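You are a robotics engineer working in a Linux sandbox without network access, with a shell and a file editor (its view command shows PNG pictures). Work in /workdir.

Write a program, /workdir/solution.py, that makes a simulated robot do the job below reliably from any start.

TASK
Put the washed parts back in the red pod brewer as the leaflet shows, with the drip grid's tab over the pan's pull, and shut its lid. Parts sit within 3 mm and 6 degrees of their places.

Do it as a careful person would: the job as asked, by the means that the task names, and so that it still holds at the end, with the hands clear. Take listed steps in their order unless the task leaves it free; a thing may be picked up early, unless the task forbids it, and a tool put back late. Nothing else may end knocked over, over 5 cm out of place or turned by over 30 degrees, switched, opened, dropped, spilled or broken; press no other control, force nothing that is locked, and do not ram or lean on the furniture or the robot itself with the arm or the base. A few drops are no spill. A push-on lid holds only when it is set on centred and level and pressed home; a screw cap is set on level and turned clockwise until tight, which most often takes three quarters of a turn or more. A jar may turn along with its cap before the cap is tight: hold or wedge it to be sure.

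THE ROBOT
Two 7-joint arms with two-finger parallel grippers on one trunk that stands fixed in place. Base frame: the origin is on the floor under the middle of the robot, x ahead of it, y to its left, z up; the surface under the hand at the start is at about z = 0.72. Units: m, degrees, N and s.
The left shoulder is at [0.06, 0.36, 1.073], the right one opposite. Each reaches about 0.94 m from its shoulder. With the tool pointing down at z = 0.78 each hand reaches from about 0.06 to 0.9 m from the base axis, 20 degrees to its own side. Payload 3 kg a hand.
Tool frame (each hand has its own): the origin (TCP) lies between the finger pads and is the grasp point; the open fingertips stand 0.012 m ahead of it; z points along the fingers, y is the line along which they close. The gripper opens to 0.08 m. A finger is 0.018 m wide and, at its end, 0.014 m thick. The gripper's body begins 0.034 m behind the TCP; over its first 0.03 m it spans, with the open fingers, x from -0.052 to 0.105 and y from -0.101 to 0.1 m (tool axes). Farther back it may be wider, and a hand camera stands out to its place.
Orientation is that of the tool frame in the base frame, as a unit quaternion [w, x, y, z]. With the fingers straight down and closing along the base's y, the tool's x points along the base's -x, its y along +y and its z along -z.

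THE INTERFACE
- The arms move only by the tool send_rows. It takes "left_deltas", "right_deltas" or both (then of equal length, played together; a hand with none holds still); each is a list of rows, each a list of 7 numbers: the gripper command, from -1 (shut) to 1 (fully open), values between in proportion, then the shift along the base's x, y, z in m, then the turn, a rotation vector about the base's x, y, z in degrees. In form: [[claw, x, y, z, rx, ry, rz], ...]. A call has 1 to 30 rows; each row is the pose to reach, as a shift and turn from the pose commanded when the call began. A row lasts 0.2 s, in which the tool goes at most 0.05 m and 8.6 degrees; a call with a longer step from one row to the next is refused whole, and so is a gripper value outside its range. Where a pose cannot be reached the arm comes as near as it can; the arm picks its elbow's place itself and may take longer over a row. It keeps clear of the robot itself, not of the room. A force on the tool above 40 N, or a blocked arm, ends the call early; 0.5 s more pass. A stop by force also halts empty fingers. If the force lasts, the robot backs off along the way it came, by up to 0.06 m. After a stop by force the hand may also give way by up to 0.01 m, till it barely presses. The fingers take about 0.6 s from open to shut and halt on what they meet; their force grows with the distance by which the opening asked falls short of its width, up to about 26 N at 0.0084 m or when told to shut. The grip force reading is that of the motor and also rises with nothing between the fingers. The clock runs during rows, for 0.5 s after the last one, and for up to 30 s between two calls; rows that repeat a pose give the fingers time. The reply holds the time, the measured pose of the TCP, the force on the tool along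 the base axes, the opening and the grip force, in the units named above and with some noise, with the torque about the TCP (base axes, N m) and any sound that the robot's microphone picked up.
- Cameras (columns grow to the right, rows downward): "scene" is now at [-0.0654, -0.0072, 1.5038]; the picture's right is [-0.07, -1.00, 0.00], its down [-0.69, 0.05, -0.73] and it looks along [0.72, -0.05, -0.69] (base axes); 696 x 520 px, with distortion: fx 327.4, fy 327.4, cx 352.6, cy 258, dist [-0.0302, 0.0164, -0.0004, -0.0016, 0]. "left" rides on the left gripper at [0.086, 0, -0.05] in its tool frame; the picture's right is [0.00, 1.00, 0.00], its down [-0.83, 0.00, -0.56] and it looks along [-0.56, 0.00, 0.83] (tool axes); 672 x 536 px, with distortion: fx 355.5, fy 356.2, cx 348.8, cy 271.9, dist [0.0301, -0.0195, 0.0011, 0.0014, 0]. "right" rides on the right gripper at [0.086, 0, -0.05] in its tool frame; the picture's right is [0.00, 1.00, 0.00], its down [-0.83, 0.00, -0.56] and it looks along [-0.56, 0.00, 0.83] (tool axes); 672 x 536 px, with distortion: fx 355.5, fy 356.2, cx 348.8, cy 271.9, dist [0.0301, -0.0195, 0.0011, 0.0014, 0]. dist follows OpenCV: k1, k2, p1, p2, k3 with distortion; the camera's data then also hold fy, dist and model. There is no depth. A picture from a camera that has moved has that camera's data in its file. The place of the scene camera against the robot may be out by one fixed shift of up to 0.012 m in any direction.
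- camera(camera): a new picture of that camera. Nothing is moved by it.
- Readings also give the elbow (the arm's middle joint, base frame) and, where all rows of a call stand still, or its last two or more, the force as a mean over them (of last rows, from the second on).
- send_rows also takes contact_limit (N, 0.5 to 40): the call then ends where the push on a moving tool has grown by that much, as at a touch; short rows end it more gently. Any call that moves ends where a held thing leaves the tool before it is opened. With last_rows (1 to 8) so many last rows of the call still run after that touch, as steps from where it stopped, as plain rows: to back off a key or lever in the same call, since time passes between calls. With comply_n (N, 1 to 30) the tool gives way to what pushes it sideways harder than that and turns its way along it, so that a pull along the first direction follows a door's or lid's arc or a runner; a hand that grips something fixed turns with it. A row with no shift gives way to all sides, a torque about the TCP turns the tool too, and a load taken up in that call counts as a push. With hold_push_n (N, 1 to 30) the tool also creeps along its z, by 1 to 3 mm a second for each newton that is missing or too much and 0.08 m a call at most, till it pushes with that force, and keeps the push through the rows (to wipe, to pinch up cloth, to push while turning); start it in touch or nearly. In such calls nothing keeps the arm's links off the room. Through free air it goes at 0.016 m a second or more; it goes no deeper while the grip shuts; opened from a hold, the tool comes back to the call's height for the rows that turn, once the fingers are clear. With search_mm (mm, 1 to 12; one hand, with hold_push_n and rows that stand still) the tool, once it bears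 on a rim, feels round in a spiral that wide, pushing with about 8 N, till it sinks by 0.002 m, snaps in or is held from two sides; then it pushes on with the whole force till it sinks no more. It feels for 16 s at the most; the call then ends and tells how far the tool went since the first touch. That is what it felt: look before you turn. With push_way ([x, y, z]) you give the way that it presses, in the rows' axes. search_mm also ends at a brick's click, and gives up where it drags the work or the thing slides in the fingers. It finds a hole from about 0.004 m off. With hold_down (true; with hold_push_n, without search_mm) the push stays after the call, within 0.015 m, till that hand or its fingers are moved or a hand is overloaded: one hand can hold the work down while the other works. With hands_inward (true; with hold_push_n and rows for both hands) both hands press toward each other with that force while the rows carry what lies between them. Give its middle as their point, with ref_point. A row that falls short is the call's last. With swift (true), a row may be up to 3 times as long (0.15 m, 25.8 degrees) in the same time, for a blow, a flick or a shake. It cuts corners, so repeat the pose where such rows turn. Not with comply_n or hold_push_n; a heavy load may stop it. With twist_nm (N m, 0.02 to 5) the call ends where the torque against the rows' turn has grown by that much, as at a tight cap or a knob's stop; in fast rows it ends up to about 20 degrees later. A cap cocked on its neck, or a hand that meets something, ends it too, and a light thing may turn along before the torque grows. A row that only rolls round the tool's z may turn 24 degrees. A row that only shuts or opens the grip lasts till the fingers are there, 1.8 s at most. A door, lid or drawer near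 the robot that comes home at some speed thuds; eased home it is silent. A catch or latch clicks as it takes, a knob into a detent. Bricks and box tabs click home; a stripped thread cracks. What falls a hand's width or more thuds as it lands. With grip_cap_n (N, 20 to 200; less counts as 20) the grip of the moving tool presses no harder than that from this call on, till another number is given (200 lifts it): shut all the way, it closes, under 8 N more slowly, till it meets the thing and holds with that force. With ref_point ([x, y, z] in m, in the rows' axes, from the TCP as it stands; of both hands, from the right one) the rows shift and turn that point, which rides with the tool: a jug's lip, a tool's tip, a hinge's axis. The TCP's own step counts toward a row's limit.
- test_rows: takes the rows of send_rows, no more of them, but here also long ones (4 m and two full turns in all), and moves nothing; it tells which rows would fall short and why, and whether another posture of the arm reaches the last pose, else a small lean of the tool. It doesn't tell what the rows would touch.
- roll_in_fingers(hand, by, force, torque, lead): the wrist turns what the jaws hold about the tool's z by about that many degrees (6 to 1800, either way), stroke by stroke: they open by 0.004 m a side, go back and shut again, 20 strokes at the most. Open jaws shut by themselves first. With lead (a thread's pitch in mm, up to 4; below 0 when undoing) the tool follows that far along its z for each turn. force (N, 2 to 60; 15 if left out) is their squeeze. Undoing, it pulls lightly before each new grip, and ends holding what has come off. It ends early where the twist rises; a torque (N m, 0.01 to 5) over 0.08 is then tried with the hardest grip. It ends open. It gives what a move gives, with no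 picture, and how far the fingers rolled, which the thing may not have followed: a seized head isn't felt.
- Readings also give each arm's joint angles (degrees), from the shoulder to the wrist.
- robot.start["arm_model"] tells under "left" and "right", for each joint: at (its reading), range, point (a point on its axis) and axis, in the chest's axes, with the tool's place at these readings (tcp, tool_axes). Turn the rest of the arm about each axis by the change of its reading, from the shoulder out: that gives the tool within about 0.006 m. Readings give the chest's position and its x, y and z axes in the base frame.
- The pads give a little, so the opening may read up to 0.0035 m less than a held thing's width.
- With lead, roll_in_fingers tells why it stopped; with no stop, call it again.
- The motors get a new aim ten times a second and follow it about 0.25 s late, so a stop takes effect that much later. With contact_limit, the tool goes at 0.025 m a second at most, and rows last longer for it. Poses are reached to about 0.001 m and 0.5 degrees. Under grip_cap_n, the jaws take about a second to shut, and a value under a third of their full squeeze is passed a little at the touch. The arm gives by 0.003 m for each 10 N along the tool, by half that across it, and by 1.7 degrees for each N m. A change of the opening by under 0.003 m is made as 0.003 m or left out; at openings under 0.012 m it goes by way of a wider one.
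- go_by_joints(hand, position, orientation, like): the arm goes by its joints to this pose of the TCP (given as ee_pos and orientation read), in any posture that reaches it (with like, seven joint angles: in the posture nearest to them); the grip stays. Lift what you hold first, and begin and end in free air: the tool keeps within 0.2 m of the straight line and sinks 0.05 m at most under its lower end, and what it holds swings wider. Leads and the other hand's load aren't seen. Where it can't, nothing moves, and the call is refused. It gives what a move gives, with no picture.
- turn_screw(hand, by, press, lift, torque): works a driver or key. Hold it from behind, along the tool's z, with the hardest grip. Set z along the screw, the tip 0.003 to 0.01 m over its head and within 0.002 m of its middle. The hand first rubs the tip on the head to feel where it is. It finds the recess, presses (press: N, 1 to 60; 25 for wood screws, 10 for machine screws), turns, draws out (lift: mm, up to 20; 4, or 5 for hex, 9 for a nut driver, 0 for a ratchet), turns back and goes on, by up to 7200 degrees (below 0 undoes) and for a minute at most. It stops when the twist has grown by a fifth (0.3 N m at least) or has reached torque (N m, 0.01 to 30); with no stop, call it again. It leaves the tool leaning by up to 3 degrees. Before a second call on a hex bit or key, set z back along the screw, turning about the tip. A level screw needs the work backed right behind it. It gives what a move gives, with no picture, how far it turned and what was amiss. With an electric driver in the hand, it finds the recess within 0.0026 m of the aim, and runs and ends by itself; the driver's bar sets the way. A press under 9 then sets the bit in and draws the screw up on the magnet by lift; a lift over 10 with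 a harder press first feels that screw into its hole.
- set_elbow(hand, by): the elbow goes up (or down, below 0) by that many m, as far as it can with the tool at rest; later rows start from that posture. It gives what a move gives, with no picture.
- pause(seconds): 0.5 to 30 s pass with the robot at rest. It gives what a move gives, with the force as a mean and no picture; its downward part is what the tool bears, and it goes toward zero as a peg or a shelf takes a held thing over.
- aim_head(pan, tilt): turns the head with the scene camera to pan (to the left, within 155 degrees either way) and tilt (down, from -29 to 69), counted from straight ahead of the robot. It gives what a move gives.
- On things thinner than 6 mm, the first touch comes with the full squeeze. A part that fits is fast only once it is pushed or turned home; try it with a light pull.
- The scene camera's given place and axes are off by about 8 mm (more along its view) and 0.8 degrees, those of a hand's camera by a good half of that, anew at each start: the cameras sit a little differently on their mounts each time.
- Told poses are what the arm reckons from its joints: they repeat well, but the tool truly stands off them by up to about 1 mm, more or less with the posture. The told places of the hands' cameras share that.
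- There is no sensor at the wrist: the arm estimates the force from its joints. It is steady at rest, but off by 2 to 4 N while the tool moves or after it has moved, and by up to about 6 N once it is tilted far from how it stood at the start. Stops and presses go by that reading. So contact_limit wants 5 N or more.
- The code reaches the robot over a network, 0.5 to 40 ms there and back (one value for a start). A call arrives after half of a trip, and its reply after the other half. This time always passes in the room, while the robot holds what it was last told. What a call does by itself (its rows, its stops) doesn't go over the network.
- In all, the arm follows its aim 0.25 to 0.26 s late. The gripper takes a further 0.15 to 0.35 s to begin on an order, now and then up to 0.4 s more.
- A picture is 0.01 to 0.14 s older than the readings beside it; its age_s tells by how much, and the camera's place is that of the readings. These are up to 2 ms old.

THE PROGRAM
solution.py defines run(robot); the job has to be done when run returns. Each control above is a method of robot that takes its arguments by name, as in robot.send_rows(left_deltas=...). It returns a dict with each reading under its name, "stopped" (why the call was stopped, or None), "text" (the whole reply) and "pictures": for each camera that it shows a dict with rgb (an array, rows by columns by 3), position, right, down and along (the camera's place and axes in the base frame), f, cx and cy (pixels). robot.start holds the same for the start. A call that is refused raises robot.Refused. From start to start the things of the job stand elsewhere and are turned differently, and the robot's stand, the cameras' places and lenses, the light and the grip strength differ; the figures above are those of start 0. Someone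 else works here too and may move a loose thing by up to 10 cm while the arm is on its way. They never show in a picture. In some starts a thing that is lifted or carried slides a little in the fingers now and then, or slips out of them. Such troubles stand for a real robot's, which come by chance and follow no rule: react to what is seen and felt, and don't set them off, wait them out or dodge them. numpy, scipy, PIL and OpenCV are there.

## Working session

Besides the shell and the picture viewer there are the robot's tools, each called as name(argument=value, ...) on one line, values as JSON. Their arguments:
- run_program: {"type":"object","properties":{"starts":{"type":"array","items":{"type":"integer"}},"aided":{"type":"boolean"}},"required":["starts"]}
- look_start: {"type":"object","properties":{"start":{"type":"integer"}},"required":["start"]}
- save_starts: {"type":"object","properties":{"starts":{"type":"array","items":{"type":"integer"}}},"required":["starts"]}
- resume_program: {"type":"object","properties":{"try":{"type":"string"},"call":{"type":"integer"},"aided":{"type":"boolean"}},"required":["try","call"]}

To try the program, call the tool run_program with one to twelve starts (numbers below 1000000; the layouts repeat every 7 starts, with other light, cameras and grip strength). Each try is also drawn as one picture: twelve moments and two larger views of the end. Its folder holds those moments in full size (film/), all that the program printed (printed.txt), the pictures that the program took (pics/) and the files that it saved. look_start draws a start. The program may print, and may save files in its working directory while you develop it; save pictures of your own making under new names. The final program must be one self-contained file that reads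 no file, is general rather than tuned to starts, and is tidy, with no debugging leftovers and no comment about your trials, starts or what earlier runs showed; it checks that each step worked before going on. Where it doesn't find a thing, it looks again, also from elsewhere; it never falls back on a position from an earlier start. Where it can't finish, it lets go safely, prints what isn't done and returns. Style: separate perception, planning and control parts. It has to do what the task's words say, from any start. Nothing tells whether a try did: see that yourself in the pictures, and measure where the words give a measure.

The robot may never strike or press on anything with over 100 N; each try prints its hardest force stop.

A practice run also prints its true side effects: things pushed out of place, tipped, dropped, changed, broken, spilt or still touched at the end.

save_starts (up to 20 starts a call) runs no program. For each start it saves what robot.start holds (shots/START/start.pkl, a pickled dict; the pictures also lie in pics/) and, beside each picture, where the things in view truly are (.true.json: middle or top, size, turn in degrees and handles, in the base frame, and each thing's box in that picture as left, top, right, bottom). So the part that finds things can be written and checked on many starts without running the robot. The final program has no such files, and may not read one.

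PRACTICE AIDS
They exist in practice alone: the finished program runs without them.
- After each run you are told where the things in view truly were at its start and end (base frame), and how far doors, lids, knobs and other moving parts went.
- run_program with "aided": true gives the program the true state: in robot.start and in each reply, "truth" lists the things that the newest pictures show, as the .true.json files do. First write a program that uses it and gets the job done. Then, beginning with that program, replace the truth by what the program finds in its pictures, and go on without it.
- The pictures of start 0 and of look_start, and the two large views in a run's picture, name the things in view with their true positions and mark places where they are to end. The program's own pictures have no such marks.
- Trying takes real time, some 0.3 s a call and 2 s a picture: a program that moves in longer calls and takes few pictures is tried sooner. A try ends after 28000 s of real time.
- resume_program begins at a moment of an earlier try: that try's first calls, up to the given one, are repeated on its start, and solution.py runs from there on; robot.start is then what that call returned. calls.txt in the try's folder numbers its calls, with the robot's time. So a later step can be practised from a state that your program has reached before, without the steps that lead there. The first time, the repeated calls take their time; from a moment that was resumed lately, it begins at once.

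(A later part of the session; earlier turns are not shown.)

```bash
cd /workdir && cat src/f_plan.py
```

```text
# ======================================================================================
# Planning
# ======================================================================================

FINGERS_DOWN = turn("y", 180)
OUTWARD = {"left": 1, "right": -1}
YAWS = (0, -20, 20, -45, 45, -70, 70, -90, 90, -115, 115, -135, 135, -160, 160, 180)
SHOULDERS = {"left": np.array([0.06, 0.36, 1.073]), "right": np.array([0.06, -0.36, 1.073])}
WRIST_TURNS = {"left": (-150, 95), "right": (-95, 150)}     # headings, from the arm's own direction
WRIST_REACH = (0.25, 0.713)
UPPER_ARM, FOREARM = 0.327, 0.393


def tool_pose(position, heading, lean):
    """Fingers down and leaning forward by `lean`, with the camera trailing behind `heading`."""
    return flat(*position, heading) @ turn("y", -lean) @ FINGERS_DOWN


def points_down(tool):
    return tilt_of(tool) > 118


def looking_at(target, distance, heading, lean):
    """The tool pose from which its camera has `target` in the middle of the picture."""
    camera = tool_pose((0, 0, 0), heading, lean) @ MOUNT
    return pose(target - distance * camera[:3, 2], camera[:3, :3]) @ inverse(MOUNT)


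def bearing(side, tool):
    offset = tool[:3, 3] - SHOULDERS[side]
    return np.degrees(np.arctan2(offset[1], offset[0]))


def heading_of(side, tool):
    """The tool's heading, counted so that the wrist never has to pass its stop."""
    middle = bearing(side, tool) + np.mean(WRIST_TURNS[side])
    return middle + wrap(np.degrees(np.arctan2(-tool[0, 1], tool[1, 1])) - middle)


def wrist_of(side, tool):
    axis, flange = tool[:3, 2], apply(tool, (0, 0, -0.207))
    toward = SHOULDERS[side] - flange
    return flange + 0.088 * unit(toward - dot(toward, axis) * axis)


def toward_elbow(side, wrist, offset=0.0):
    """The direction from the wrist to the raised elbow, or `offset` degrees above that."""
    back = SHOULDERS[side] - wrist
    stretch, level = np.linalg.norm(back), unit(np.cross(UP, back))
    cosine = np.clip((FOREARM ** 2 + stretch ** 2 - UPPER_ARM ** 2) / (2 * FOREARM * stretch), -1, 1)
    angle = np.arccos(cosine) + np.radians(offset)
    return np.cos(angle) * unit(back) + np.sin(angle) * unit(np.cross(back, level))


def wrist_angles(side, tool):
    """The roll of the forearm, the bend of the wrist and the turn of the hand, with the elbow up."""
    forearm, axis = -toward_elbow(side, wrist_of(side, tool), 12), tool[:3, 2]
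    level, hinge = unit(np.cross(UP, forearm)), unit(np.cross(forearm, axis))
    return np.degrees([np.arccos(np.clip(level @ hinge, -1, 1)), np.arccos(np.clip(forearm @ axis, -1, 1)),
                       np.arctan2(np.cross(tool[:3, 1], hinge) @ axis, tool[:3, 1] @ hinge) * OUTWARD[side]])


def forearm_of(side, tool):
    """Centres and radii of balls that fill the wrist and the forearm."""
    wrist = wrist_of(side, tool)
    along = toward_elbow(side, wrist)
    inward = unit(np.cross(tool[:3, 2], along)) * -OUTWARD[side]
    layout = np.array([(0, 0, 0.07), (0, 0.08, 0.065), (0.09, 0.07, 0.06), (0.18, 0.03, 0.07), (0.28, 0, 0.08)])
    return wrist + layout[:, :2] @ np.array([along, inward]), layout[:, 2]


def reachable(side, tool):
    stretch = np.linalg.norm(wrist_of(side, tool) - SHOULDERS[side])
    low, high = WRIST_TURNS[side]
    roll, bend, twist = wrist_angles(side, tool)
    return (WRIST_REACH[0] < stretch < WRIST_REACH[1] and low < heading_of(side, tool) - bearing(side, tool) < high
            and (bend < 27 or roll < 100) and (bend < 40 or not 110 < twist < 160))


def between(side, start, end, shares):
    """Tool poses on the straight way, with the wrist turning the way round that it can."""
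    first, last = heading_of(side, start), heading_of(side, end)
    leaning = (turn("z", -first) @ start)[:3, :3]
    change = Rotation.from_matrix((turn("z", -last) @ end)[:3, :3] @ leaning.T).as_rotvec()
    return [flat(*(start[:3, 3] + s * (end[:3, 3] - start[:3, 3])), first + s * (last - first))
            @ from_twist(np.r_[0, 0, 0, s * change]) @ pose(rotation=leaning) for s in shares]


def span(side, start, end):
    """The distance and the angle that the tool covers on the straight way."""
    turned = heading_of(side, end) - heading_of(side, start)
    return gap_between(start, end)[0], abs(turned) + gap_between(turn("z", turned) @ start, end)[1]


def hand_shape(gap):
    shape = Shape(0.007)
    for sign in (1, -1):
        for width, inner, outer, z in ((0.009, 0, 0.014, (-0.008, 0.012)), (0.010, 0.004, 0.021, (-0.020, -0.008)),
                                       (0.011, 0.010, 0.027, (-0.034, -0.020))):
            shape.box(both(width), (sign * (gap / 2 + inner), sign * (gap / 2 + outer)), z, "robot")
    shape.box(both(0.021), both(0.102), (-0.125, -0.034), "robot")
    shape.box((-0.052, -0.02), both(0.018), (-0.085, -0.045), "robot")
    shape.box((0.02, 0.08), both(0.007), (-0.10, -0.065), "robot")          # camera bracket
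    shape.box((0.072, 0.106), both(0.016), (-0.085, -0.050), "robot")       # camera
    shape.box(both(0.035), (0, 0.097), (-0.16, -0.112), "robot")
    return shape.cylinder(0.047, (-0.31, -0.105), "robot").done()


def nearest(body, other, horizon):
    """How near one body's edges come to another's solids, up to `horizon`."""
    points, radius = apply(inverse(other.frame) @ body.frame, body.shape.balls[0]), body.shape.balls[1]
    reach = (horizon + radius)[:, None]
    close = ((points > other.shape.bounds[0] - reach) & (points < other.shape.bounds[1] + reach)).all(axis=1)
    return np.min(other.shape.distance(points[close]) - radius[close], initial=horizon)


def distance_between(a, b, horizon=0.03):
    return min(nearest(a, b, horizon), nearest(b, a, horizon))


class Space:
    """The room that one hand has, with what it carries (a body in the tool frame), among obstacles."""

    def __init__(self, side, gap, obstacles, table, load=None):
        self.side, self.obstacles, self.table, self.load = side, obstacles, table, load
        self.moving = [Body(hand_shape(gap), np.eye(4))] + ([load] if load else [])

    def room(self, tool):
        """The distance from the obstacles."""
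        bodies = [Body(b.shape, tool @ b.frame) for b in self.moving]
        centres, radii = forearm_of(self.side, tool)
        return min([distance_between(b, obstacle) for b in bodies for obstacle in self.obstacles]
                   + [np.min(obstacle.distance(centres) - radii) for obstacle in self.obstacles], default=0.03)

    def clearance(self, tool):
        """The distance from the obstacles and the table; below zero out of reach."""
        if not reachable(self.side, tool):
            return -1.0
        height = min(Body(b.shape, tool @ b.frame).lowest() + 0.003 for b in self.moving)
        centres, radii = forearm_of(self.side, tool)
        height = min(height, np.min(centres[:, 2] - radii)) - self.table
        return min(height, self.room(tool)) if height > 0 else height

    def way_is_clear(self, start, end, margin):
        distance, angle = span(self.side, start, end)
        shares = np.linspace(0, 1, int(distance / 0.015 + angle / 6) + 2)
        coarse_first = np.concatenate([shares[4::8], shares[::8], shares[2::4], shares[1::2]])
        return all(self.clearance(between(self.side, start, end, [s])[0]) >= margin for s in coarse_first)

    def cost(self, way):
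        """The length of a way, with what is carried high counting for more."""
        points = np.array([tool[:3, 3] for tool in way])
        heights = (points[1:, 2] + points[:-1, 2]) / 2 - points[:, 2].min()
        return np.linalg.norm(np.diff(points, axis=0), axis=1) @ (1 + 5 * heights * bool(self.load)) + 0.03 * len(way)

    def route(self, start, goal, floor=0.0):
        """Waypoints of a short way to `goal` that crosses the table no lower than `floor`, or None."""
        wanted = min(0.018, 0.8 * self.clearance(start), 0.8 * self.clearance(goal))
        heights = np.maximum(np.sort([start[2, 3], goal[2, 3]]), floor)
        options = []
        for height in (heights[0], *(heights[1] + np.array([0, 0.03, 0.06, 0.1, 0.15, 0.21, 0.28, 0.36]))):
            a, b = (shift(z=max(height - end[2, 3], 0)) @ end for end in (start, goal))
            ways = [[a, b]]
            for x, y, share in itertools.product((0, -0.06, -0.12, -0.2), (0, -0.08, 0.08), (0.1, 0.5, 0.9)):
                ways.append([a, shift(x, y) @ between(self.side, a, b, [share])[0], b])
            for top in between(self.side, a, b, (0.25, 0.5, 0.65, 0.8) if self.load else ()):
                ways.append([pose((*top[:2, 3], start[2, 3]), start[:3, :3]), top, b])
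            options += [[start, *way, goal] for way in ways]
        known = {}

        def leg_is_clear(a, b, margin):
            key = a.tobytes(), b.tobytes(), margin
            if key not in known:
                known[key] = np.allclose(a, b) or self.way_is_clear(a, b, margin)
            return known[key]

        options.sort(key=self.cost)
        for margin, way in itertools.product(np.maximum(wanted * np.array([1, 0.6, 0.25]), 0.001), options):
            if all(leg_is_clear(a, b, margin) for a, b in zip(way, way[1:])):
                return [b for a, b in zip(way, way[1:]) if not np.allclose(a, b)]
        return None


class Grip:
    """A way to hold a part: the tool's pose in the part's frame, and the width between the pads.

    A thin wall may be approached askew; it then swings into line as the pads close.
    """

    def __init__(self, tool, width, spare, skew=0):
        self.tool, self.width, self.skew = tool, width, skew
        swung = turn("z", skew) @ tool if points_down(tool) else tool @ turn("z", skew)
        self.approach = pose(tool[:3, 3], swung[:3, :3])
        self.opening = min(width + spare + 0.028 * np.tan(np.radians(abs(skew))), 0.08)


def backed(tool, distance):
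    return tool @ shift(z=-distance)


def fan(point, headings, leans, width, spare=0.016, skews=(0,), short=0.0):
    """Grips that aim at one point of a part and stop `short` of it, the preferred ones first."""
    return [Grip(backed(tool_pose(point, heading, lean), short), width, spare, skew)
            for skew in skews for lean in leans for heading in headings]


class Step:
    """One step of the leaflet.

    The part belongs at `place` in the frame of `parent`. It goes there along `way`, offsets from
    its place, some with a pitch: it is carried to the first and lined up at the second. From
    `snug` above its place it may need a push, on the point `top` with the fingers `apart`. It is
    put in with one of `grips`; `other_grips` only serve to move it to where one of those can be
    had. The hand's own camera sees a held part that is `thin` edge-on, so the other hand's
    camera measures it.
    """

    def __init__(self, kind, side, parent, place, way, grips, other_grips, snug=0.0, top=None, apart=0.0, thin=False):
        self.kind, self.side, self.parent, self.place = kind, side, parent, shift(*place)
        self.way = [shift(*offset[:3]) @ turn("y", sum(offset[3:])) for offset in way]
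        self.grips, self.other_grips = grips, other_grips
        self.snug, self.top, self.apart, self.thin = snug, top, apart, thin

    def is_home(self, scene, frame, height):
        """Whether a part at `frame` is in its place, or no more than `height` above it."""
        error = to_twist(inverse(scene.place(self)) @ frame)
        turned = np.degrees(np.linalg.norm(error[3:] if self.kind.period else error[3:5]))
        return np.linalg.norm(error[:2]) < 0.003 and error[2] < height and turned < 3


ANY_LEAN = (0, 15, -15, 30, -30, 37, 45, -45)
ANY_SKEW = (0, 20, -20, 36, -36, 48, -48)
STEPS = [
    Step(PAN, "left", BREWER, (-0.0538, 0, 0.012),
         [(-0.04, 0, 0.027), (-0.04, 0, 0.015), (-0.04, 0, 0.0005), (0.001, 0, 0.0003)],
         fan((-0.069, 0, 0.0175), [0], (18, 12, 24), 0.031),
         fan((-0.072, 0, 0.0175), (0, 180), ANY_LEAN, 0.031)
         + fan((0, 0.046, 0.022), (0, 180), ANY_LEAN, 0.003, 0.02, ANY_SKEW[:3])
         + fan((0, -0.046, 0.022), (0, 180), ANY_LEAN, 0.003, 0.02, ANY_SKEW[:3]), thin=True),
    Step(GRID, "left", PAN, (0, 0, 0.0198),
         [(-0.018, 0, 0.022, 3.5), (-0.004, 0, 0.014, 3.5), (-0.004, 0, 0.0048, 3.5), (0.0013, 0, 0.0048, 3.5),
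          (0.0007, 0, -0.0005)],
         fan((-0.048, 0, 0.021), [0], (28, 25), 0.032),
         fan((-0.048, 0, 0.0185), (90, -90), ANY_LEAN, 0.005, skews=ANY_SKEW)
         + fan((-0.048, 0, 0.0205), (0, 180), ANY_LEAN, 0.032), thin=True),
    Step(TANK, "right", BREWER, (0.040, -0.0936, 0.012), [(0, 0, 0.03), (0, 0, 0.018), (0, 0, -0.001)],
         fan((-0.0504, 0, 0.146), [90], (15, 20, 12), 0.003, 0.024),
         fan((0, 0, 0.146), [0], ANY_LEAN[:5], 0.054) + fan((-0.0504, 0, 0.146), (90, -90), ANY_LEAN[:5], 0.003, 0.024)),
    Step(FILTER, "right", TANK, (0, 0, 0.004), [(0, 0, 0.178), (0, 0, 0.166), (0, 0, 0.06), (0, 0, 0.003)],
         fan((0, 0, 0.139), [90], (15, 12, 18), 0.020),
         fan((0, 0, 0.139), [90], ANY_LEAN, 0.020), 0.007, (0, 0, 0.1461)),
    Step(COVER, "right", TANK, (0, 0, 0.1522), [(0, 0, 0.024), (0, 0, 0.012), (0, 0, -0.001)],
         fan((0, 0, 0.0285), [90], (18, 24, 30), 0.047),
         fan((0, 0, 0.0285), [90], ANY_LEAN, 0.047) + fan((0, 0, 0.0285), [0], ANY_LEAN, 0.011, skews=ANY_SKEW),
         0.004, (0, 0, 0.027)),
    Step(HOLDER, "left", BREWER, (-0.0351, 0, 0.1482), [(0, 0, 0.069), (0, 0, 0.057), (0, 0, 0.008)],
         fan((0, 0, 0.060), [0], (15, 20), 0.051),
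         fan((0, 0, 0.055), [0], ANY_LEAN, 0.051), 0.012, (0, 0, 0.0641), 0.036),
]
STEP_OF = {step.kind: step for step in STEPS}
STAND_OFF = 0.055

# Grips on a fallen part: slanting ones to stand it up, squarer ones to lay it elsewhere first.
SQUARE = (90, -90, 68, -68, 112, -112)
FALLEN_GRIPS = {
    TANK: fan((-0.0504, 0, 0.1537), (90, -90), [35], 0.003, 0.024, short=-0.007)
    + fan((-0.035, 0, 0.146), [0], (45, 35), 0.054)
    + fan((-0.04, 0, 0.08), [0], SQUARE[::2], 0.054) + fan((-0.04, 0, 0.08), [180], SQUARE[1::2], 0.054),
    FILTER: fan((0, 0, 0.133), [0], (50, 42, 60), 0.020, short=0.009)
    + fan((0, 0, 0.075), [0], SQUARE, 0.010, short=0.004)
    + fan((0, 0, 0.085), [0], SQUARE[:2], 0.010, skews=ANY_SKEW[3:], short=0.003),
    HOLDER: fan((0, 0, 0.053), [0], (40, 45, 35), 0.051, 0.024)
    + fan((0, 0, 0.036), [0], SQUARE, 0.051, 0.024) + fan((0, 0, 0.014), [0], (-145, -138), 0.051, 0.024)
    + [Grip(tool_pose((-0.024, 0, 0.032), 0, 90) @ turn("z", spin), 0.064, 0.016) for spin in (90, -90)],
}


def moving_grips(step, frame):
    return FALLEN_GRIPS[step.kind] if is_fallen(frame) else step.other_grips


def equivalents(kind, frame):
    """The frames that describe the same part in the same place."""
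    return [frame @ turn("z", a) for a in np.arange(0, 360, kind.period or 15)]


def room_for(side, grip, tool, obstacles, table):
    """The clearance of the open hand on its way to a grip at `tool`."""
    space = Space(side, grip.opening, obstacles, table)
    room = np.inf
    for distance in (0, STAND_OFF, STAND_OFF / 2):
        room = min(room, space.clearance(backed(tool, distance)) if room > 0 else room)
    return room


def feasible_grips(side, kind, frame, grips, obstacles, table):
    """The grips that the hand has room for, as (grip, part frame), the best ones first."""
    options = []
    for (rank, grip), same in itertools.product(enumerate(grips), equivalents(kind, frame)):
        tool = same @ grip.approach
        room = room_for(side, grip, tool, obstacles, table) if points_down(tool) else 0
        if grip.skew and room > 0:
            room = min(room, *(distance_between(Body(kind.shape, tool @ inverse(grip.tool)), b) for b in obstacles))
        if room > 0.004:
            awkward = abs(heading_of(side, tool) - yaw_of(grips[0].tool @ FINGERS_DOWN) / 2) + 5 * abs(grip.skew)
            options.append((min(room, 0.012) - 0.002 * rank / len(grips) - 2e-5 * awkward, grip, same))
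    return [option[1:] for option in sorted(options, key=lambda option: -option[0])]


def free_spots(step, scene, depths):
    """Places beside the brewer, at these x, to set a part down; the roomiest first."""
    spots = np.array([(x, scene.brewer[1, 3] + OUTWARD[step.side] * y, scene.table + 0.01)
                      for x in depths for y in (0.26, 0.22, 0.30, 0.34, 0.38, 0.18)])
    room = np.min([b.distance(spots) for b in scene.bodies(step.kind)], axis=0)
    return [spots[i] - 0.01 * UP for i in np.argsort(-np.minimum(room, 0.14), kind="stable")]


def can_leave(side, grip, kind, frame, obstacles, table):
    return (points_down(frame @ grip.tool) and room_for(side, grip, frame @ grip.tool, obstacles, table) > 0.004
            and min(distance_between(Body(kind.shape, frame), b) for b in obstacles) > 0.02)


def setting_down(step, side, grip, scene):
    """An upright pose at which `grip` can leave the part for a grip that puts it in, or None."""
    obstacles, depths = scene.bodies(step.kind), max(scene.brewer[0, 3], 0.68) + np.array([0, -0.04, 0.04, 0.08])
    for spot, yaw in itertools.product(free_spots(step, scene, depths)[:6], YAWS):
        frame = flat(*spot, yaw)
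        if (can_leave(side, grip, step.kind, frame, obstacles, scene.table)
                and feasible_grips(step.side, step.kind, frame, step.grips[:1], obstacles, scene.table)):
            return frame
    return None


class Transfer:
    """A hand's grip on a part at `frame`, and where it sets the part down (None: in its place)."""

    def __init__(self, kind, side, grip, frame, stop=None):
        self.kind, self.side, self.grip, self.frame, self.stop = kind, side, grip, frame, stop
        self.tool = frame @ grip.approach


def ways_to_take(step, scene, grips):
    """The hands and grips, as (side, grip, part frame), with which a loose part can be taken."""
    frame, obstacles = scene.loose[step.kind], scene.bodies(step.kind)
    for side in sorted(OUTWARD, key=lambda name: name != step.side):
        for grip, same in feasible_grips(side, step.kind, frame, grips, obstacles, scene.table)[:12]:
            yield side, grip, same


def plan_standing(step, scene):
    """Stands a part where the grip that puts it in can be had."""
    grips = [grip for grip in moving_grips(step, scene.loose[step.kind]) if points_down(grip.tool)]
    for side, grip, same in ways_to_take(step, scene, grips):
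        stop = setting_down(step, side, grip, scene)
        if stop is not None:
            return Transfer(step.kind, side, grip, same, stop)
    return None


def plan_laying(step, scene):
    """Lays a fallen part down in such a way that it can be stood up."""
    kind, obstacles = step.kind, scene.bodies(step.kind)
    ways = list(ways_to_take(step, scene, FALLEN_GRIPS[kind]))
    for spot, rest, yaw in itertools.product(free_spots(step, scene, (0.63, 0.66))[:3], kind.rests[1:], YAWS):
        lying = flat(*spot, yaw) @ rest
        stops = (Transfer(kind, side, grip, same, stop) for side, grip, same in ways for stop in (lying, lying @ turn("z", 180))
                 if can_leave(side, grip, kind, stop, obstacles, scene.table))
        transfer = next(stops, None)
        if transfer and plan_standing(step, scene.moving(kind, lying)):
            return transfer
    return None


def plan_setting_aside(step, scene):
    return plan_standing(step, scene) or (plan_laying(step, scene) if is_fallen(scene.loose[step.kind]) else None)


def plan_clearing(scene, step, grip, frames):
    """Sets aside a loose part that the hand would meet with the step's part at any of `frames`."""
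    tools = [backed(frame @ grip.approach, distance) for frame in frames for distance in (0, STAND_OFF / 2, STAND_OFF)]
    for other in STEPS:
        if other is not step and other.kind in scene.loose:
            obstacle = Body(other.kind.shape, scene.loose[other.kind])
            space = Space(step.side, grip.opening, [obstacle], scene.table, Body(step.kind.shape, inverse(grip.tool)))
            if min(space.room(tool) for tool in tools) < 0.004:
                return plan_setting_aside(other, scene)
    return None


def plan_access(step, scene):
    """Sets a part aside for a better grip, or else whatever keeps the hand from it."""
    aside = plan_setting_aside(step, scene)
    if aside:
        return aside
    frame = scene.loose[step.kind]
    options = feasible_grips(step.side, step.kind, frame, step.grips + moving_grips(step, frame),
                             scene.bodies(*scene.loose), scene.table)
    return next(filter(None, (plan_clearing(scene, step, grip, [same]) for grip, same in options)), None)


def plan_ahead(step, scene):
    """Fetches a later part that the hand could not get at once the step's part is in."""
    later = scene.after(step)
    for other in STEPS:
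        if other.kind in later.loose and not any(
                feasible_grips(other.side, other.kind, later.loose[other.kind], [grip], later.bodies(*later.loose), later.table)
                for grip in other.grips + moving_grips(other, later.loose[other.kind])):
            return plan_access(other, scene)
    return None


def plan_transfer(step, scene):
    """The next move for a step: to clear its way, to put its part in, or to get a better grip on it."""
    clearing = plan_clearing(scene, step, step.grips[0], [scene.place(step) @ offset for offset in step.way])
    clearing = clearing or plan_ahead(step, scene)
    if clearing:
        return clearing
    kind = step.kind
    for grip, same in feasible_grips(step.side, kind, scene.loose[kind], step.grips, scene.bodies(kind), scene.table):
        return Transfer(kind, step.side, grip, same)
    return plan_access(step, scene)


def side_view(scene):
    """The right hand's pose for watching the pan and the grid go in."""
    return looking_at(apply(scene.brewer, (-0.075, 0, 0.04)), 0.39, yaw_of(scene.brewer) + 82, 20)


def lid_view(scene, heading):
    """The left hand's pose for seeing the lid at any angle, with the brewer under it."""
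    return looking_at(apply(scene.brewer, (-0.02, 0, 0.2)), 0.30, yaw_of(scene.brewer) + heading, 25)


def lid_tool(scene, angle):
    """The tool pose that holds the lid's handle by its sides, with the lid open by `angle`."""
    handle = apply(HINGE @ turn("y", angle), HANDLE)
    return scene.brewer @ tool_pose(handle, 0, np.interp(angle, (0, LID_OPEN), (15, 30)))


def lid_angle(scene, tool):
    """How far the lid is open, with its handle in the hand at `tool`."""
    x, _, z = (inverse(scene.brewer @ HINGE) @ tool)[:3, 3]
    return max(float(np.degrees(np.arctan2(z, -x))), 0.0)
```

```bash
cd /workdir && cat src/g_control.py src/e_locate.py
```

```text
# ======================================================================================
# Control
# ======================================================================================

ELBOW_UP = [0, 10, 0, 110, 0, 80, -20]


class Arm:
    """One arm with its gripper and camera."""

    def __init__(self, robot, side):
        self.robot, self.side = robot, side
        self.calibration, self.load = Calibration(), None
        self._read(robot.start)
        self.claw = float(np.clip(self.gap / 0.04 - 1, -1, 1))

    def _read(self, reply):
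        w, x, y, z = reply[f"{self.side}_orientation"]
        self.tool = pose(reply[f"{self.side}_ee_pos"], Rotation.from_quat([x, y, z, w]).as_matrix())
        self.gap = reply[f"{self.side}_finger_gap"]
        self.joints = reply[f"{self.side}_joint angles"]
        self.force = np.array(reply[f"{self.side}_contact_force"])
        return reply

    def _send(self, poses, **limits):
        """Plays tool poses as rows; returns why the call stopped, if it did."""
        rows = []
        for target in poses:
            turned = Rotation.from_matrix(target[:3, :3] @ self.tool[:3, :3].T).as_rotvec(degrees=True)
            rows.append([float(v) for v in (self.claw, *(target[:3, 3] - self.tool[:3, 3]), *turned)])
        try:
            stopped = self._read(self.robot.send_rows(**{f"{self.side}_deltas": rows}, **limits))["stopped"]
        except self.robot.Refused as refusal:
            raise Trouble(f"a move was refused: {refusal}") from None
        if self.load and not self.holds(self.load.grip.width):
            name, self.load = self.load.kind.name, None
            raise Trouble(f"the {name} slipped out of the fingers")
        return stopped

    def is_wound_up(self):
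        return max(abs(self.joints[0]), abs(self.joints[2])) > 70 or abs(self.joints[4]) > 100

    def unwind(self, target):
        """Goes by the joints to `target`, in the posture with the elbow up."""
        x, y, z, w = Rotation.from_matrix(target[:3, :3]).as_quat().tolist()
        try:
            self._read(self.robot.go_by_joints(hand=self.side, position=target[:3, 3].tolist(),
                                               orientation=[w, x, y, z], like=ELBOW_UP))
        except self.robot.Refused as refusal:
            raise Trouble(f"the {self.side} arm cannot unwind: {refusal}") from None

    def hand(self):
        return Body(hand_shape(self.gap), self.tool)

    def holds(self, width):
        return max(width - 0.004, 0.001) < self.gap < width + 0.006

    def look(self):
        picture = self.robot.camera(camera=self.side)["pictures"][self.side]
        view = View(picture, self.gap, self.calibration)
        self.tool = view.tool
        return view

    def set_opening(self, width):
        self.claw = float(np.clip(width / 0.04 - 1, -1, 1))
        self._send([self.tool] * 4)

    def grasp(self, width):
        """Closes with the full force on something of this width; returns whether it is held."""
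        self.set_opening(max(width - 0.015, 0))
        return self.holds(width)

    def move(self, target, pace=1.0):
        """Goes straight through free air, easing in and out."""
        for _ in range(3):
            distance, angle = span(self.side, self.tool, target)
            count = int(max(distance / 0.028, angle / 5) / pace) + 2
            if count > 28:
                self.move(between(self.side, self.tool, target, [0.5])[0], pace)
                return self.move(target, pace)
            shares = (1 - np.cos(np.linspace(0, np.pi, count + 1)[1:])) / 2
            stopped = self._send(between(self.side, self.tool, target, [*shares, 1]))
            if stopped:
                raise Trouble(f"the {self.side} arm stopped: {stopped}")
            distance, angle = gap_between(self.tool, target)
            if distance < 0.003 and angle < 1.5:
                return None
        raise Trouble(f"the {self.side} arm fell short")

    def follow(self, poses, limit):
        """Goes slowly through poses that lie close together; returns whether it met something."""
        return bool(self._send(list(poses) + [poses[-1]], contact_limit=limit))

    def feel(self, target, limit=6.0):
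        """Goes slowly to `target`, slowest at the end; returns whether it met something."""
        distance, angle = gap_between(self.tool, target)
        count = int(np.clip(max(distance / 0.0028, angle / 0.8), 2, 28))
        return self.follow(between(self.side, self.tool, target, 1 - np.linspace(1, 0, count + 1)[1:] ** 1.4), limit)

    def press(self, direction, force):
        """From a touch, pushes with `force` for two seconds."""
        self._send([self.tool] * 10, hold_push_n=force, push_way=[float(v) for v in direction])


# ======================================================================================
# Perception: finding and fitting poses
# ======================================================================================

# How far a guessed pose may be out, along and about each axis.
ON_TABLE = spread((0.02, 0.02, 0.0005), (0.1, 0.1, 20))
IN_PLACE = spread((0.0006, 0.0006, 0.0001), (0.05, 0.05, 0.5))
IN_FINGERS = spread((0.005, 0.0004, 0.005), (0.5, 10, 0.7))
AS_GRIPPED = spread((0.001, 0.0003, 0.0005), (0.15, 0.8, 0.4))
ANYHOW = spread(0.004, 3)
STEADY = spread(0.0007, 0.12)
SHIFTED = spread((0.02, 0.02, 0.0005), (0.05, 0.05, 5))
HINGED = spread(0.0002, (0.03, 5, 0.03))


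class Unknown:
    """A body whose pose is to be fitted, and how far it may shift along and turn about an anchor's axes."""

    def __init__(self, body, sigma, anchor=None):
        self.body, self.sigma = body, sigma
        self.anchor = body.frame.copy() if anchor is None else anchor
        self.mounted = inverse(self.anchor) @ body.frame
        self.twist = np.zeros(6)

    def advance(self, step):
        self.twist += step
        self.body.frame = self.anchor @ from_twist(self.twist) @ self.mounted


def twist_columns(edges, gradient, frame):
    return np.hstack([gradient @ frame[:3, :3], np.cross(edges.points - frame[:3, 3], gradient) @ frame[:3, :3]])


def fit(views, unknowns, scenery, reaches=(5, 3, 2.5), calibration=None):
    """Moves the unknown bodies, and corrects `calibration` if given, till model and picture edges meet."""
    bodies = [u.body for u in unknowns] + list(scenery)
    for reach in reaches:
        sigma, value = [u.sigma for u in unknowns], [u.twist for u in unknowns]
        if calibration is not None:
            sigma += [spread(0.005, 0.5), [0.15]]
            value += [to_twist(calibration.error), [calibration.bleed - 0.3]]
        weight, value = np.concatenate(sigma) ** -2.0, np.concatenate(value)
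        rows, offsets = [], []
        for view, (k, unknown) in itertools.product(views, enumerate(unknowns)):
            edges = Edges(view, unknown.body, [b for b in bodies if b is not unknown.body]).search(reach)
            gradient, row = edges.gradient(), np.zeros((len(edges), len(value)))
            row[:, 6 * k:6 * k + 6] = twist_columns(edges, gradient, unknown.anchor @ shift(*unknown.twist[:3]))
            if calibration is not None:
                row[:, -7:-1], row[:, -1] = -twist_columns(edges, gradient, view.camera), -edges.polarity
            rows.append(row[edges.found])
            offsets.append(edges.offset[edges.found])
        rows, offsets, step = np.vstack(rows), np.concatenate(offsets), np.zeros(len(value))
        for scale in np.geomspace(reach / 2, max(reach / 8, 0.4), 6):
            weighted = rows.T / (1 + ((offsets - rows @ step) / scale) ** 2)
            step = np.linalg.solve(weighted @ rows + np.diag(weight), weighted @ offsets - weight * value)
        for k, unknown in enumerate(unknowns):
            unknown.advance(step[6 * k:6 * k + 6])
        if calibration is not None:
            calibration.error = calibration.error @ from_twist(step[-7:-1])
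            calibration.bleed += step[-1]


def agreement(views, body, scenery):
    """How many of the body's edge samples the pictures bear out, and how many they should."""
    searched = [Edges(view, body, scenery).search(2.5) for view in views]
    return sum(np.sum(e.found & (np.abs(e.offset) < 1.0)) for e in searched), sum(len(e) for e in searched)


def support(views, body, scenery):
    agreeing, expected = agreement(views, body, scenery)
    return float(agreeing / max(expected, 0.08 * len(body.shape.point)))


def is_certain(quality, frame):
    """Whether a thing with this support counts as found; the edges of a fallen one are fainter."""
    return frame is not None and quality > (0.55 if is_fallen(frame) else 0.7)


def is_missing(view, body, scenery, samples):
    """Whether the view should show at least so many samples of the body, and does not."""
    agreeing, expected = agreement([view], body, scenery)
    return expected > samples and agreeing < 0.22 * expected


class Matcher:
    """Scores many poses of a thing at once, by edges of the right slant within `slack` pixels."""

    BINS = 16

    def __init__(self, view, kind, slack):
        self.view, self.kind = view, kind
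        image = cv2.GaussianBlur(kind.shade(*tones(cv2.GaussianBlur(view.rgb, (0, 0), 0.7), view.table_colour())), (0, 0), 0.8)
        dx, dy = (cv2.Sobel(image, cv2.CV_32F, *order) / 2.5 for order in ((1, 0), (0, 1)))
        strength = np.clip(np.hypot(dx, dy) * 1.5 - 0.5, 0, 1)
        slant = np.arctan2(dy, dx)
        disc = cv2.getStructuringElement(cv2.MORPH_ELLIPSE, (2 * slack + 1, 2 * slack + 1))
        layers = []
        for angle in 2 * np.pi * np.arange(self.BINS) / self.BINS:
            layer = strength * (np.cos(slant - angle) > 0.92)
            layers.append(cv2.GaussianBlur(cv2.dilate(layer.astype(np.float32), disc), (0, 0), slack / 2))
        self.layers = np.pad(np.array(layers), ((0, 0), (1, 1), (1, 1)))

    def best(self, frame, shifts, scenery=(), stride=1):
        """The score and pose of the best among the given base-frame shifts of `frame`."""
        edges = Edges(self.view, Body(self.kind.shape, frame), scenery, stride)
        rise = self.kind.shade(*tones(edges.outer)) - self.kind.shade(*tones(edges.inner))
        used = np.abs(rise) > 0.7
        normal = edges.normal[used] * np.sign(rise[used, None])
        bins = np.round(np.arctan2(normal[:, 1], normal[:, 0]) * self.BINS / (2 * np.pi)).astype(int) % self.BINS
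        camera = self.view.camera
        local = apply(inverse(camera), edges.points[used]) + (shifts @ camera[:3, :3])[:, None]
        pixel = np.clip(self.view.pixels(local.astype(np.float32)) + 1.5, 0, np.array(self.layers.shape[:0:-1]) - 1)
        scores = self.layers[bins, pixel[..., 1].astype(int), pixel[..., 0].astype(int)].sum(axis=1)
        scores /= max(used.sum(), 0.06 * len(self.kind.shape.point) / stride) + 3
        return float(scores.max()), pose(shifts[scores.argmax()]) @ frame


def lattice(extent, step, first=(1, 0, 0), second=(0, 1, 0)):
    ticks = np.arange(-extent, extent + 1e-9, step)
    return (ticks[:, None, None] * np.array(first) + ticks[:, None] * np.array(second)).reshape(-1, 3)


def around(frame):
    """The area into which a thing may have been shifted."""
    return [(middle - 0.12, middle + 0.12) for middle in frame[:2, 3]]


def leading(scored, count, apart):
    """The best poses that lie at least `apart` or 25 degrees from each other."""
    chosen = []
    for _, frame in sorted(scored, key=lambda entry: -entry[0]):
        if all(d > apart or a > 25 for d, a in (gap_between(frame, other) for other in chosen)):
            chosen.append(frame)
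        if len(chosen) == count:
            break
    return chosen


def fitted(views, kind, frame, sigma, scenery, anchor=None, reaches=(6, 4, 3, 2.5)):
    """The support and pose of one thing, fitted from a guess."""
    body = Body(kind.shape, frame)
    fit(views, [Unknown(body, sigma, anchor)], scenery, reaches)
    return support(views, body, scenery), body.frame


def best_of(results):
    return max(results, key=lambda result: result[0], default=(0.0, None))


def overlaps(kind, frame, scenery):
    points = apply(frame, kind.middle + 0.8 * (kind.shape.point[::4] - kind.middle))
    return any(np.mean(b.distance(points) == 0) > 0.03 for b in scenery)


def refine_on_table(view, kind, guesses, scenery, extent=0.012):
    """The support and pose of the best fit near any of the guesses."""
    matcher, results = Matcher(view, kind, 2), []
    for guess in guesses:
        anchor = pose(apply(guess, kind.middle))
        turns = np.arange(-9, 10, 3) if kind.period_at(guess) else [0]
        scored = [matcher.best(anchor @ turn("z", a) @ inverse(anchor) @ guess, lattice(extent, 0.002), scenery)
                  for a in turns]
        results += [fitted([view], kind, frame, ON_TABLE, scenery, anchor) for frame in leading(scored, 2, 0.005)]
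    return best_of((quality * min(1.0, share_in_sight(view, Body(kind.shape, frame), scenery) / 0.6), frame)
                   for quality, frame in results if not overlaps(kind, frame, scenery))


def find_on_table(view, kind, height, scenery, area, rest=np.eye(4)):
    """Searches the part of the table in `area` (x and y limits) for a thing in one of its rests."""
    matcher, cell, period = Matcher(view, kind, 4), 0.08, kind.period_at(rest)
    stride = len(kind.shape.point) // 350 + 1
    yaws = np.arange(-period / 2, period / 2, 12) if period else [0]
    scored = []
    for x, y in itertools.product(*(np.arange(low + cell / 2, high + cell / 2, cell) for low, high in area)):
        if view.shows(view.project(np.array([x, y, height])), -20):
            scored += [matcher.best(flat(x, y, height, yaw) @ rest, lattice(cell / 2, 0.008), (), stride) for yaw in yaws]
    scored = [entry for entry in sorted(scored, key=lambda entry: -entry[0])[:80]
              if not overlaps(kind, entry[1], scenery)]
    return refine_on_table(view, kind, leading(scored, 5, 0.02), scenery)


def find_in_fingers(view, kind, tool, hold, scenery):
    """The support and pose of a part that has slid or turned between the pads; a turn counts against it."""
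    matcher = Matcher(view, kind, 2)
    shifts = lattice(0.012, 0.001, tool[:3, 0], tool[:3, 2])
    scored = [matcher.best(tool @ turn("y", a) @ hold, shifts, scenery) for a in np.arange(-30, 30.1, 1.5)]
    guesses = [(frame, IN_FINGERS) for frame in (tool @ hold, *leading(scored, 3, 0.003))]
    guesses += [(tool @ shift(z=slide) @ hold, AS_GRIPPED) for slide in np.arange(0.002, 0.017, 0.002)]
    results = [fitted([view], kind, frame, sigma, scenery, tool) for frame, sigma in guesses]
    return best_of((quality - min(gap_between(tool @ hold, frame)[1] / 100, 0.1), frame) for quality, frame in results)


def share_in_sight(view, body, scenery):
    """Roughly how much of a body is within the picture and not hidden."""
    points = apply(body.frame, body.shape.point[::6])
    eye = view.camera[:3, 3]
    depth, _, glass = trace(eye, points, [view.fingers, *(b for b in scenery if b is not body)])
    free = np.minimum(depth, glass) > np.linalg.norm(points - eye, axis=1)
    return float(np.mean(free & view.shows(view.project(points))))


class Load:
    """A part in the fingers: its pose in the tool frame as gripped and as last measured, and where it lay."""

    def __init__(self, kind, grip, hold, origin):
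        self.kind, self.grip, self.gripped, self.hold, self.origin = kind, grip, hold, hold, origin

    def measure(self, view, tool, scenery):
        kept = support([view], Body(self.kind.shape, tool @ self.hold), scenery)
        quality, frame = fitted([view], self.kind, tool @ self.gripped, AS_GRIPPED, scenery, tool)
        if max(kept, quality) < 0.8:
            better, slid = find_in_fingers(view, self.kind, tool, self.gripped, scenery)
            if better > max(kept + 0.15, quality + 0.15, 0.65):
                quality, frame, self.gripped = better, slid, inverse(tool) @ slid
        if quality > max(kept, 0.65):
            self.hold = inverse(tool) @ frame


class Scene:
    """What is known of the table and the things on it."""

    def __init__(self):
        self.table = TABLE_HEIGHT
        self.brewer = None          # its pose
        self.lid = LID_OPEN         # its angle
        self.loose = {}             # the poses of parts that lie about
        self.seated = {}            # the poses of parts in the brewer, in the brewer's frame

    def frame(self, kind):
        if kind is BREWER:
            return self.brewer
        if kind is LID:
            return self.brewer @ HINGE @ turn("y", self.lid)
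        return self.brewer @ self.seated[kind] if kind in self.seated else self.loose[kind]

    def bodies(self, *without):
        kinds = [BREWER, LID, *self.seated, *self.loose] if self.brewer is not None else []
        return [Body(kind.shape, self.frame(kind)) for kind in kinds if kind not in without]

    def place(self, step):
        return self.frame(step.parent) @ step.place

    def after(self, step):
        """The scene as it will be once a step is done."""
        later = copy.copy(self)
        later.loose = {kind: frame for kind, frame in self.loose.items() if kind is not step.kind}
        later.seated = {**self.seated, step.kind: inverse(self.brewer) @ self.place(step)}
        return later

    def moving(self, kind, frame):
        """The scene as it will be with a loose part at `frame`."""
        later = copy.copy(self)
        later.loose = {**self.loose, kind: frame}
        return later

    def guess_brewer(self, view):
        """Finds the brewer roughly, with a camera that is not yet calibrated."""
        quality, frame = find_on_table(view, BREWER, self.table, [], BREWER_AREA)
        if quality > 0.25:
            self.brewer = frame
        return quality > 0.25

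    def calibrate(self, views, calibration):
        """Fits the brewer and a camera's errors to several views; returns whether they agree."""
        brewer = Body(BREWER.shape, self.brewer)
        unknown = Unknown(brewer, spread((0.02, 0.02, 0.003), (0.1, 0.1, 5)))
        fit(views, [unknown], self.bodies(BREWER), (18, 12, 8, 5, 3, 2.5), calibration)
        if abs(brewer.frame[2, 3] - TABLE_HEIGHT) < 0.006:      # the told height is then the better value
            brewer.frame = shift(z=TABLE_HEIGHT - brewer.frame[2, 3]) @ brewer.frame
            unknown = Unknown(brewer, spread((0.02, 0.02, 0.00003), (0.1, 0.1, 5)))
            fit(views, [unknown], self.bodies(BREWER), (8, 5, 3, 2.5), calibration)
        agreed = support(views, brewer, self.bodies(BREWER)) > 0.65
        if agreed:
            self.brewer, self.table = brewer.frame, brewer.frame[2, 3]
        return agreed

    def brewer_in(self, view, others=()):
        """The brewer's pose as this view has it, with its arm's own small errors."""
        scenery = [*self.bodies(BREWER), *others]
        quality, frame = fitted([view], BREWER, self.brewer, STEADY, scenery, None, (4, 2.5))
        if quality < 0.5 and is_missing(view, Body(BREWER.shape, frame), scenery, 150):
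            raise Trouble("the brewer is no longer where it was")
        return frame if quality > 0.5 else self.brewer

    def tie_brewer_to(self, view, others=()):
        self.brewer = self.brewer_in(view, others)

    def tie_to_brewer(self, view, others=()):
        view.told = self.brewer @ inverse(self.brewer_in(view, others)) @ view.told

    def track_brewer(self, view, others=()):
        """Measures the brewer afresh, also if it has been shifted; returns whether it was found."""
        before = self.brewer
        for reaches in ((5, 3, 2.5), (24, 16, 10, 6, 3, 2.5), None):
            guess = before
            if reaches is None:
                guess = find_on_table(view, BREWER, self.table, others, around(before))[1]
            self.brewer = before if guess is None else guess
            for reach in reaches or (5, 3, 2.5):
                scenery = [*self.bodies(BREWER, LID), *others]
                quality, self.brewer = fitted([view], BREWER, self.brewer, SHIFTED, scenery, None, [reach])
            if quality > 0.6:
                return True
        self.brewer = before
        return False

    def read_lid(self, view):
        """Measures the lid's angle; returns whether the lid was found."""
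        hinge, scenery = self.brewer @ HINGE, self.bodies(LID)
        quality, frame = best_of(fitted([view], LID, hinge @ turn("y", angle), HINGED, scenery, None, (8, 4, 2.5))
                                 for angle in np.linspace(0, LID_OPEN, 22))
        if quality > 0.5:
            self.lid = np.degrees(to_twist(inverse(hinge) @ frame)[4])
        return quality > 0.5

    def spot(self, view, kind, area):
        """Looks for a loose part within `area`; returns whether it is there."""
        quality, frame = 0.0, None
        for rest in kind.rests:
            if quality < 0.85:
                found = find_on_table(view, kind, self.table, self.bodies(kind), area, rest)
                quality, frame = found if found[0] > quality + 0.1 else (quality, frame)
        if is_certain(quality, frame):
            self.loose[kind] = frame
        return is_certain(quality, frame)

    def spot_in_place(self, view, step):
        """Looks whether a part is in its place, or only wants a push; returns whether it is."""
        if step.parent not in (BREWER, *self.seated):
            return False
        quality, frame = best_of(fitted([view], step.kind, shift(z=height) @ self.place(step), ANYHOW, self.bodies())
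                                 for height in np.arange(0, step.snug + 0.001, 0.004))
        if quality > 0.6 and step.is_home(self, frame, step.snug + 0.0025):
            self.seated[step.kind] = inverse(self.brewer) @ self.place(step)
        return step.kind in self.seated

    def follow(self, view, kind):
        """Measures a loose part afresh, also if it has been moved; returns whether it was found."""
        quality, frame = refine_on_table(view, kind, [self.loose[kind]], self.bodies(kind))
        unmoved = frame is not None and gap_between(frame, self.loose[kind])[0] < 0.002
        if is_certain(quality + 0.15 * unmoved, frame):
            self.loose[kind] = frame
            return True
        return self.spot(view, kind, around(self.loose[kind]))

    def review(self, view, *without):
        """Follows those loose parts that the view should show and does not."""
        for kind in [k for k in self.loose if k not in without]:
            if is_missing(view, Body(kind.shape, self.loose[kind]), self.bodies(kind), 50):
                self.follow(view, kind)
```

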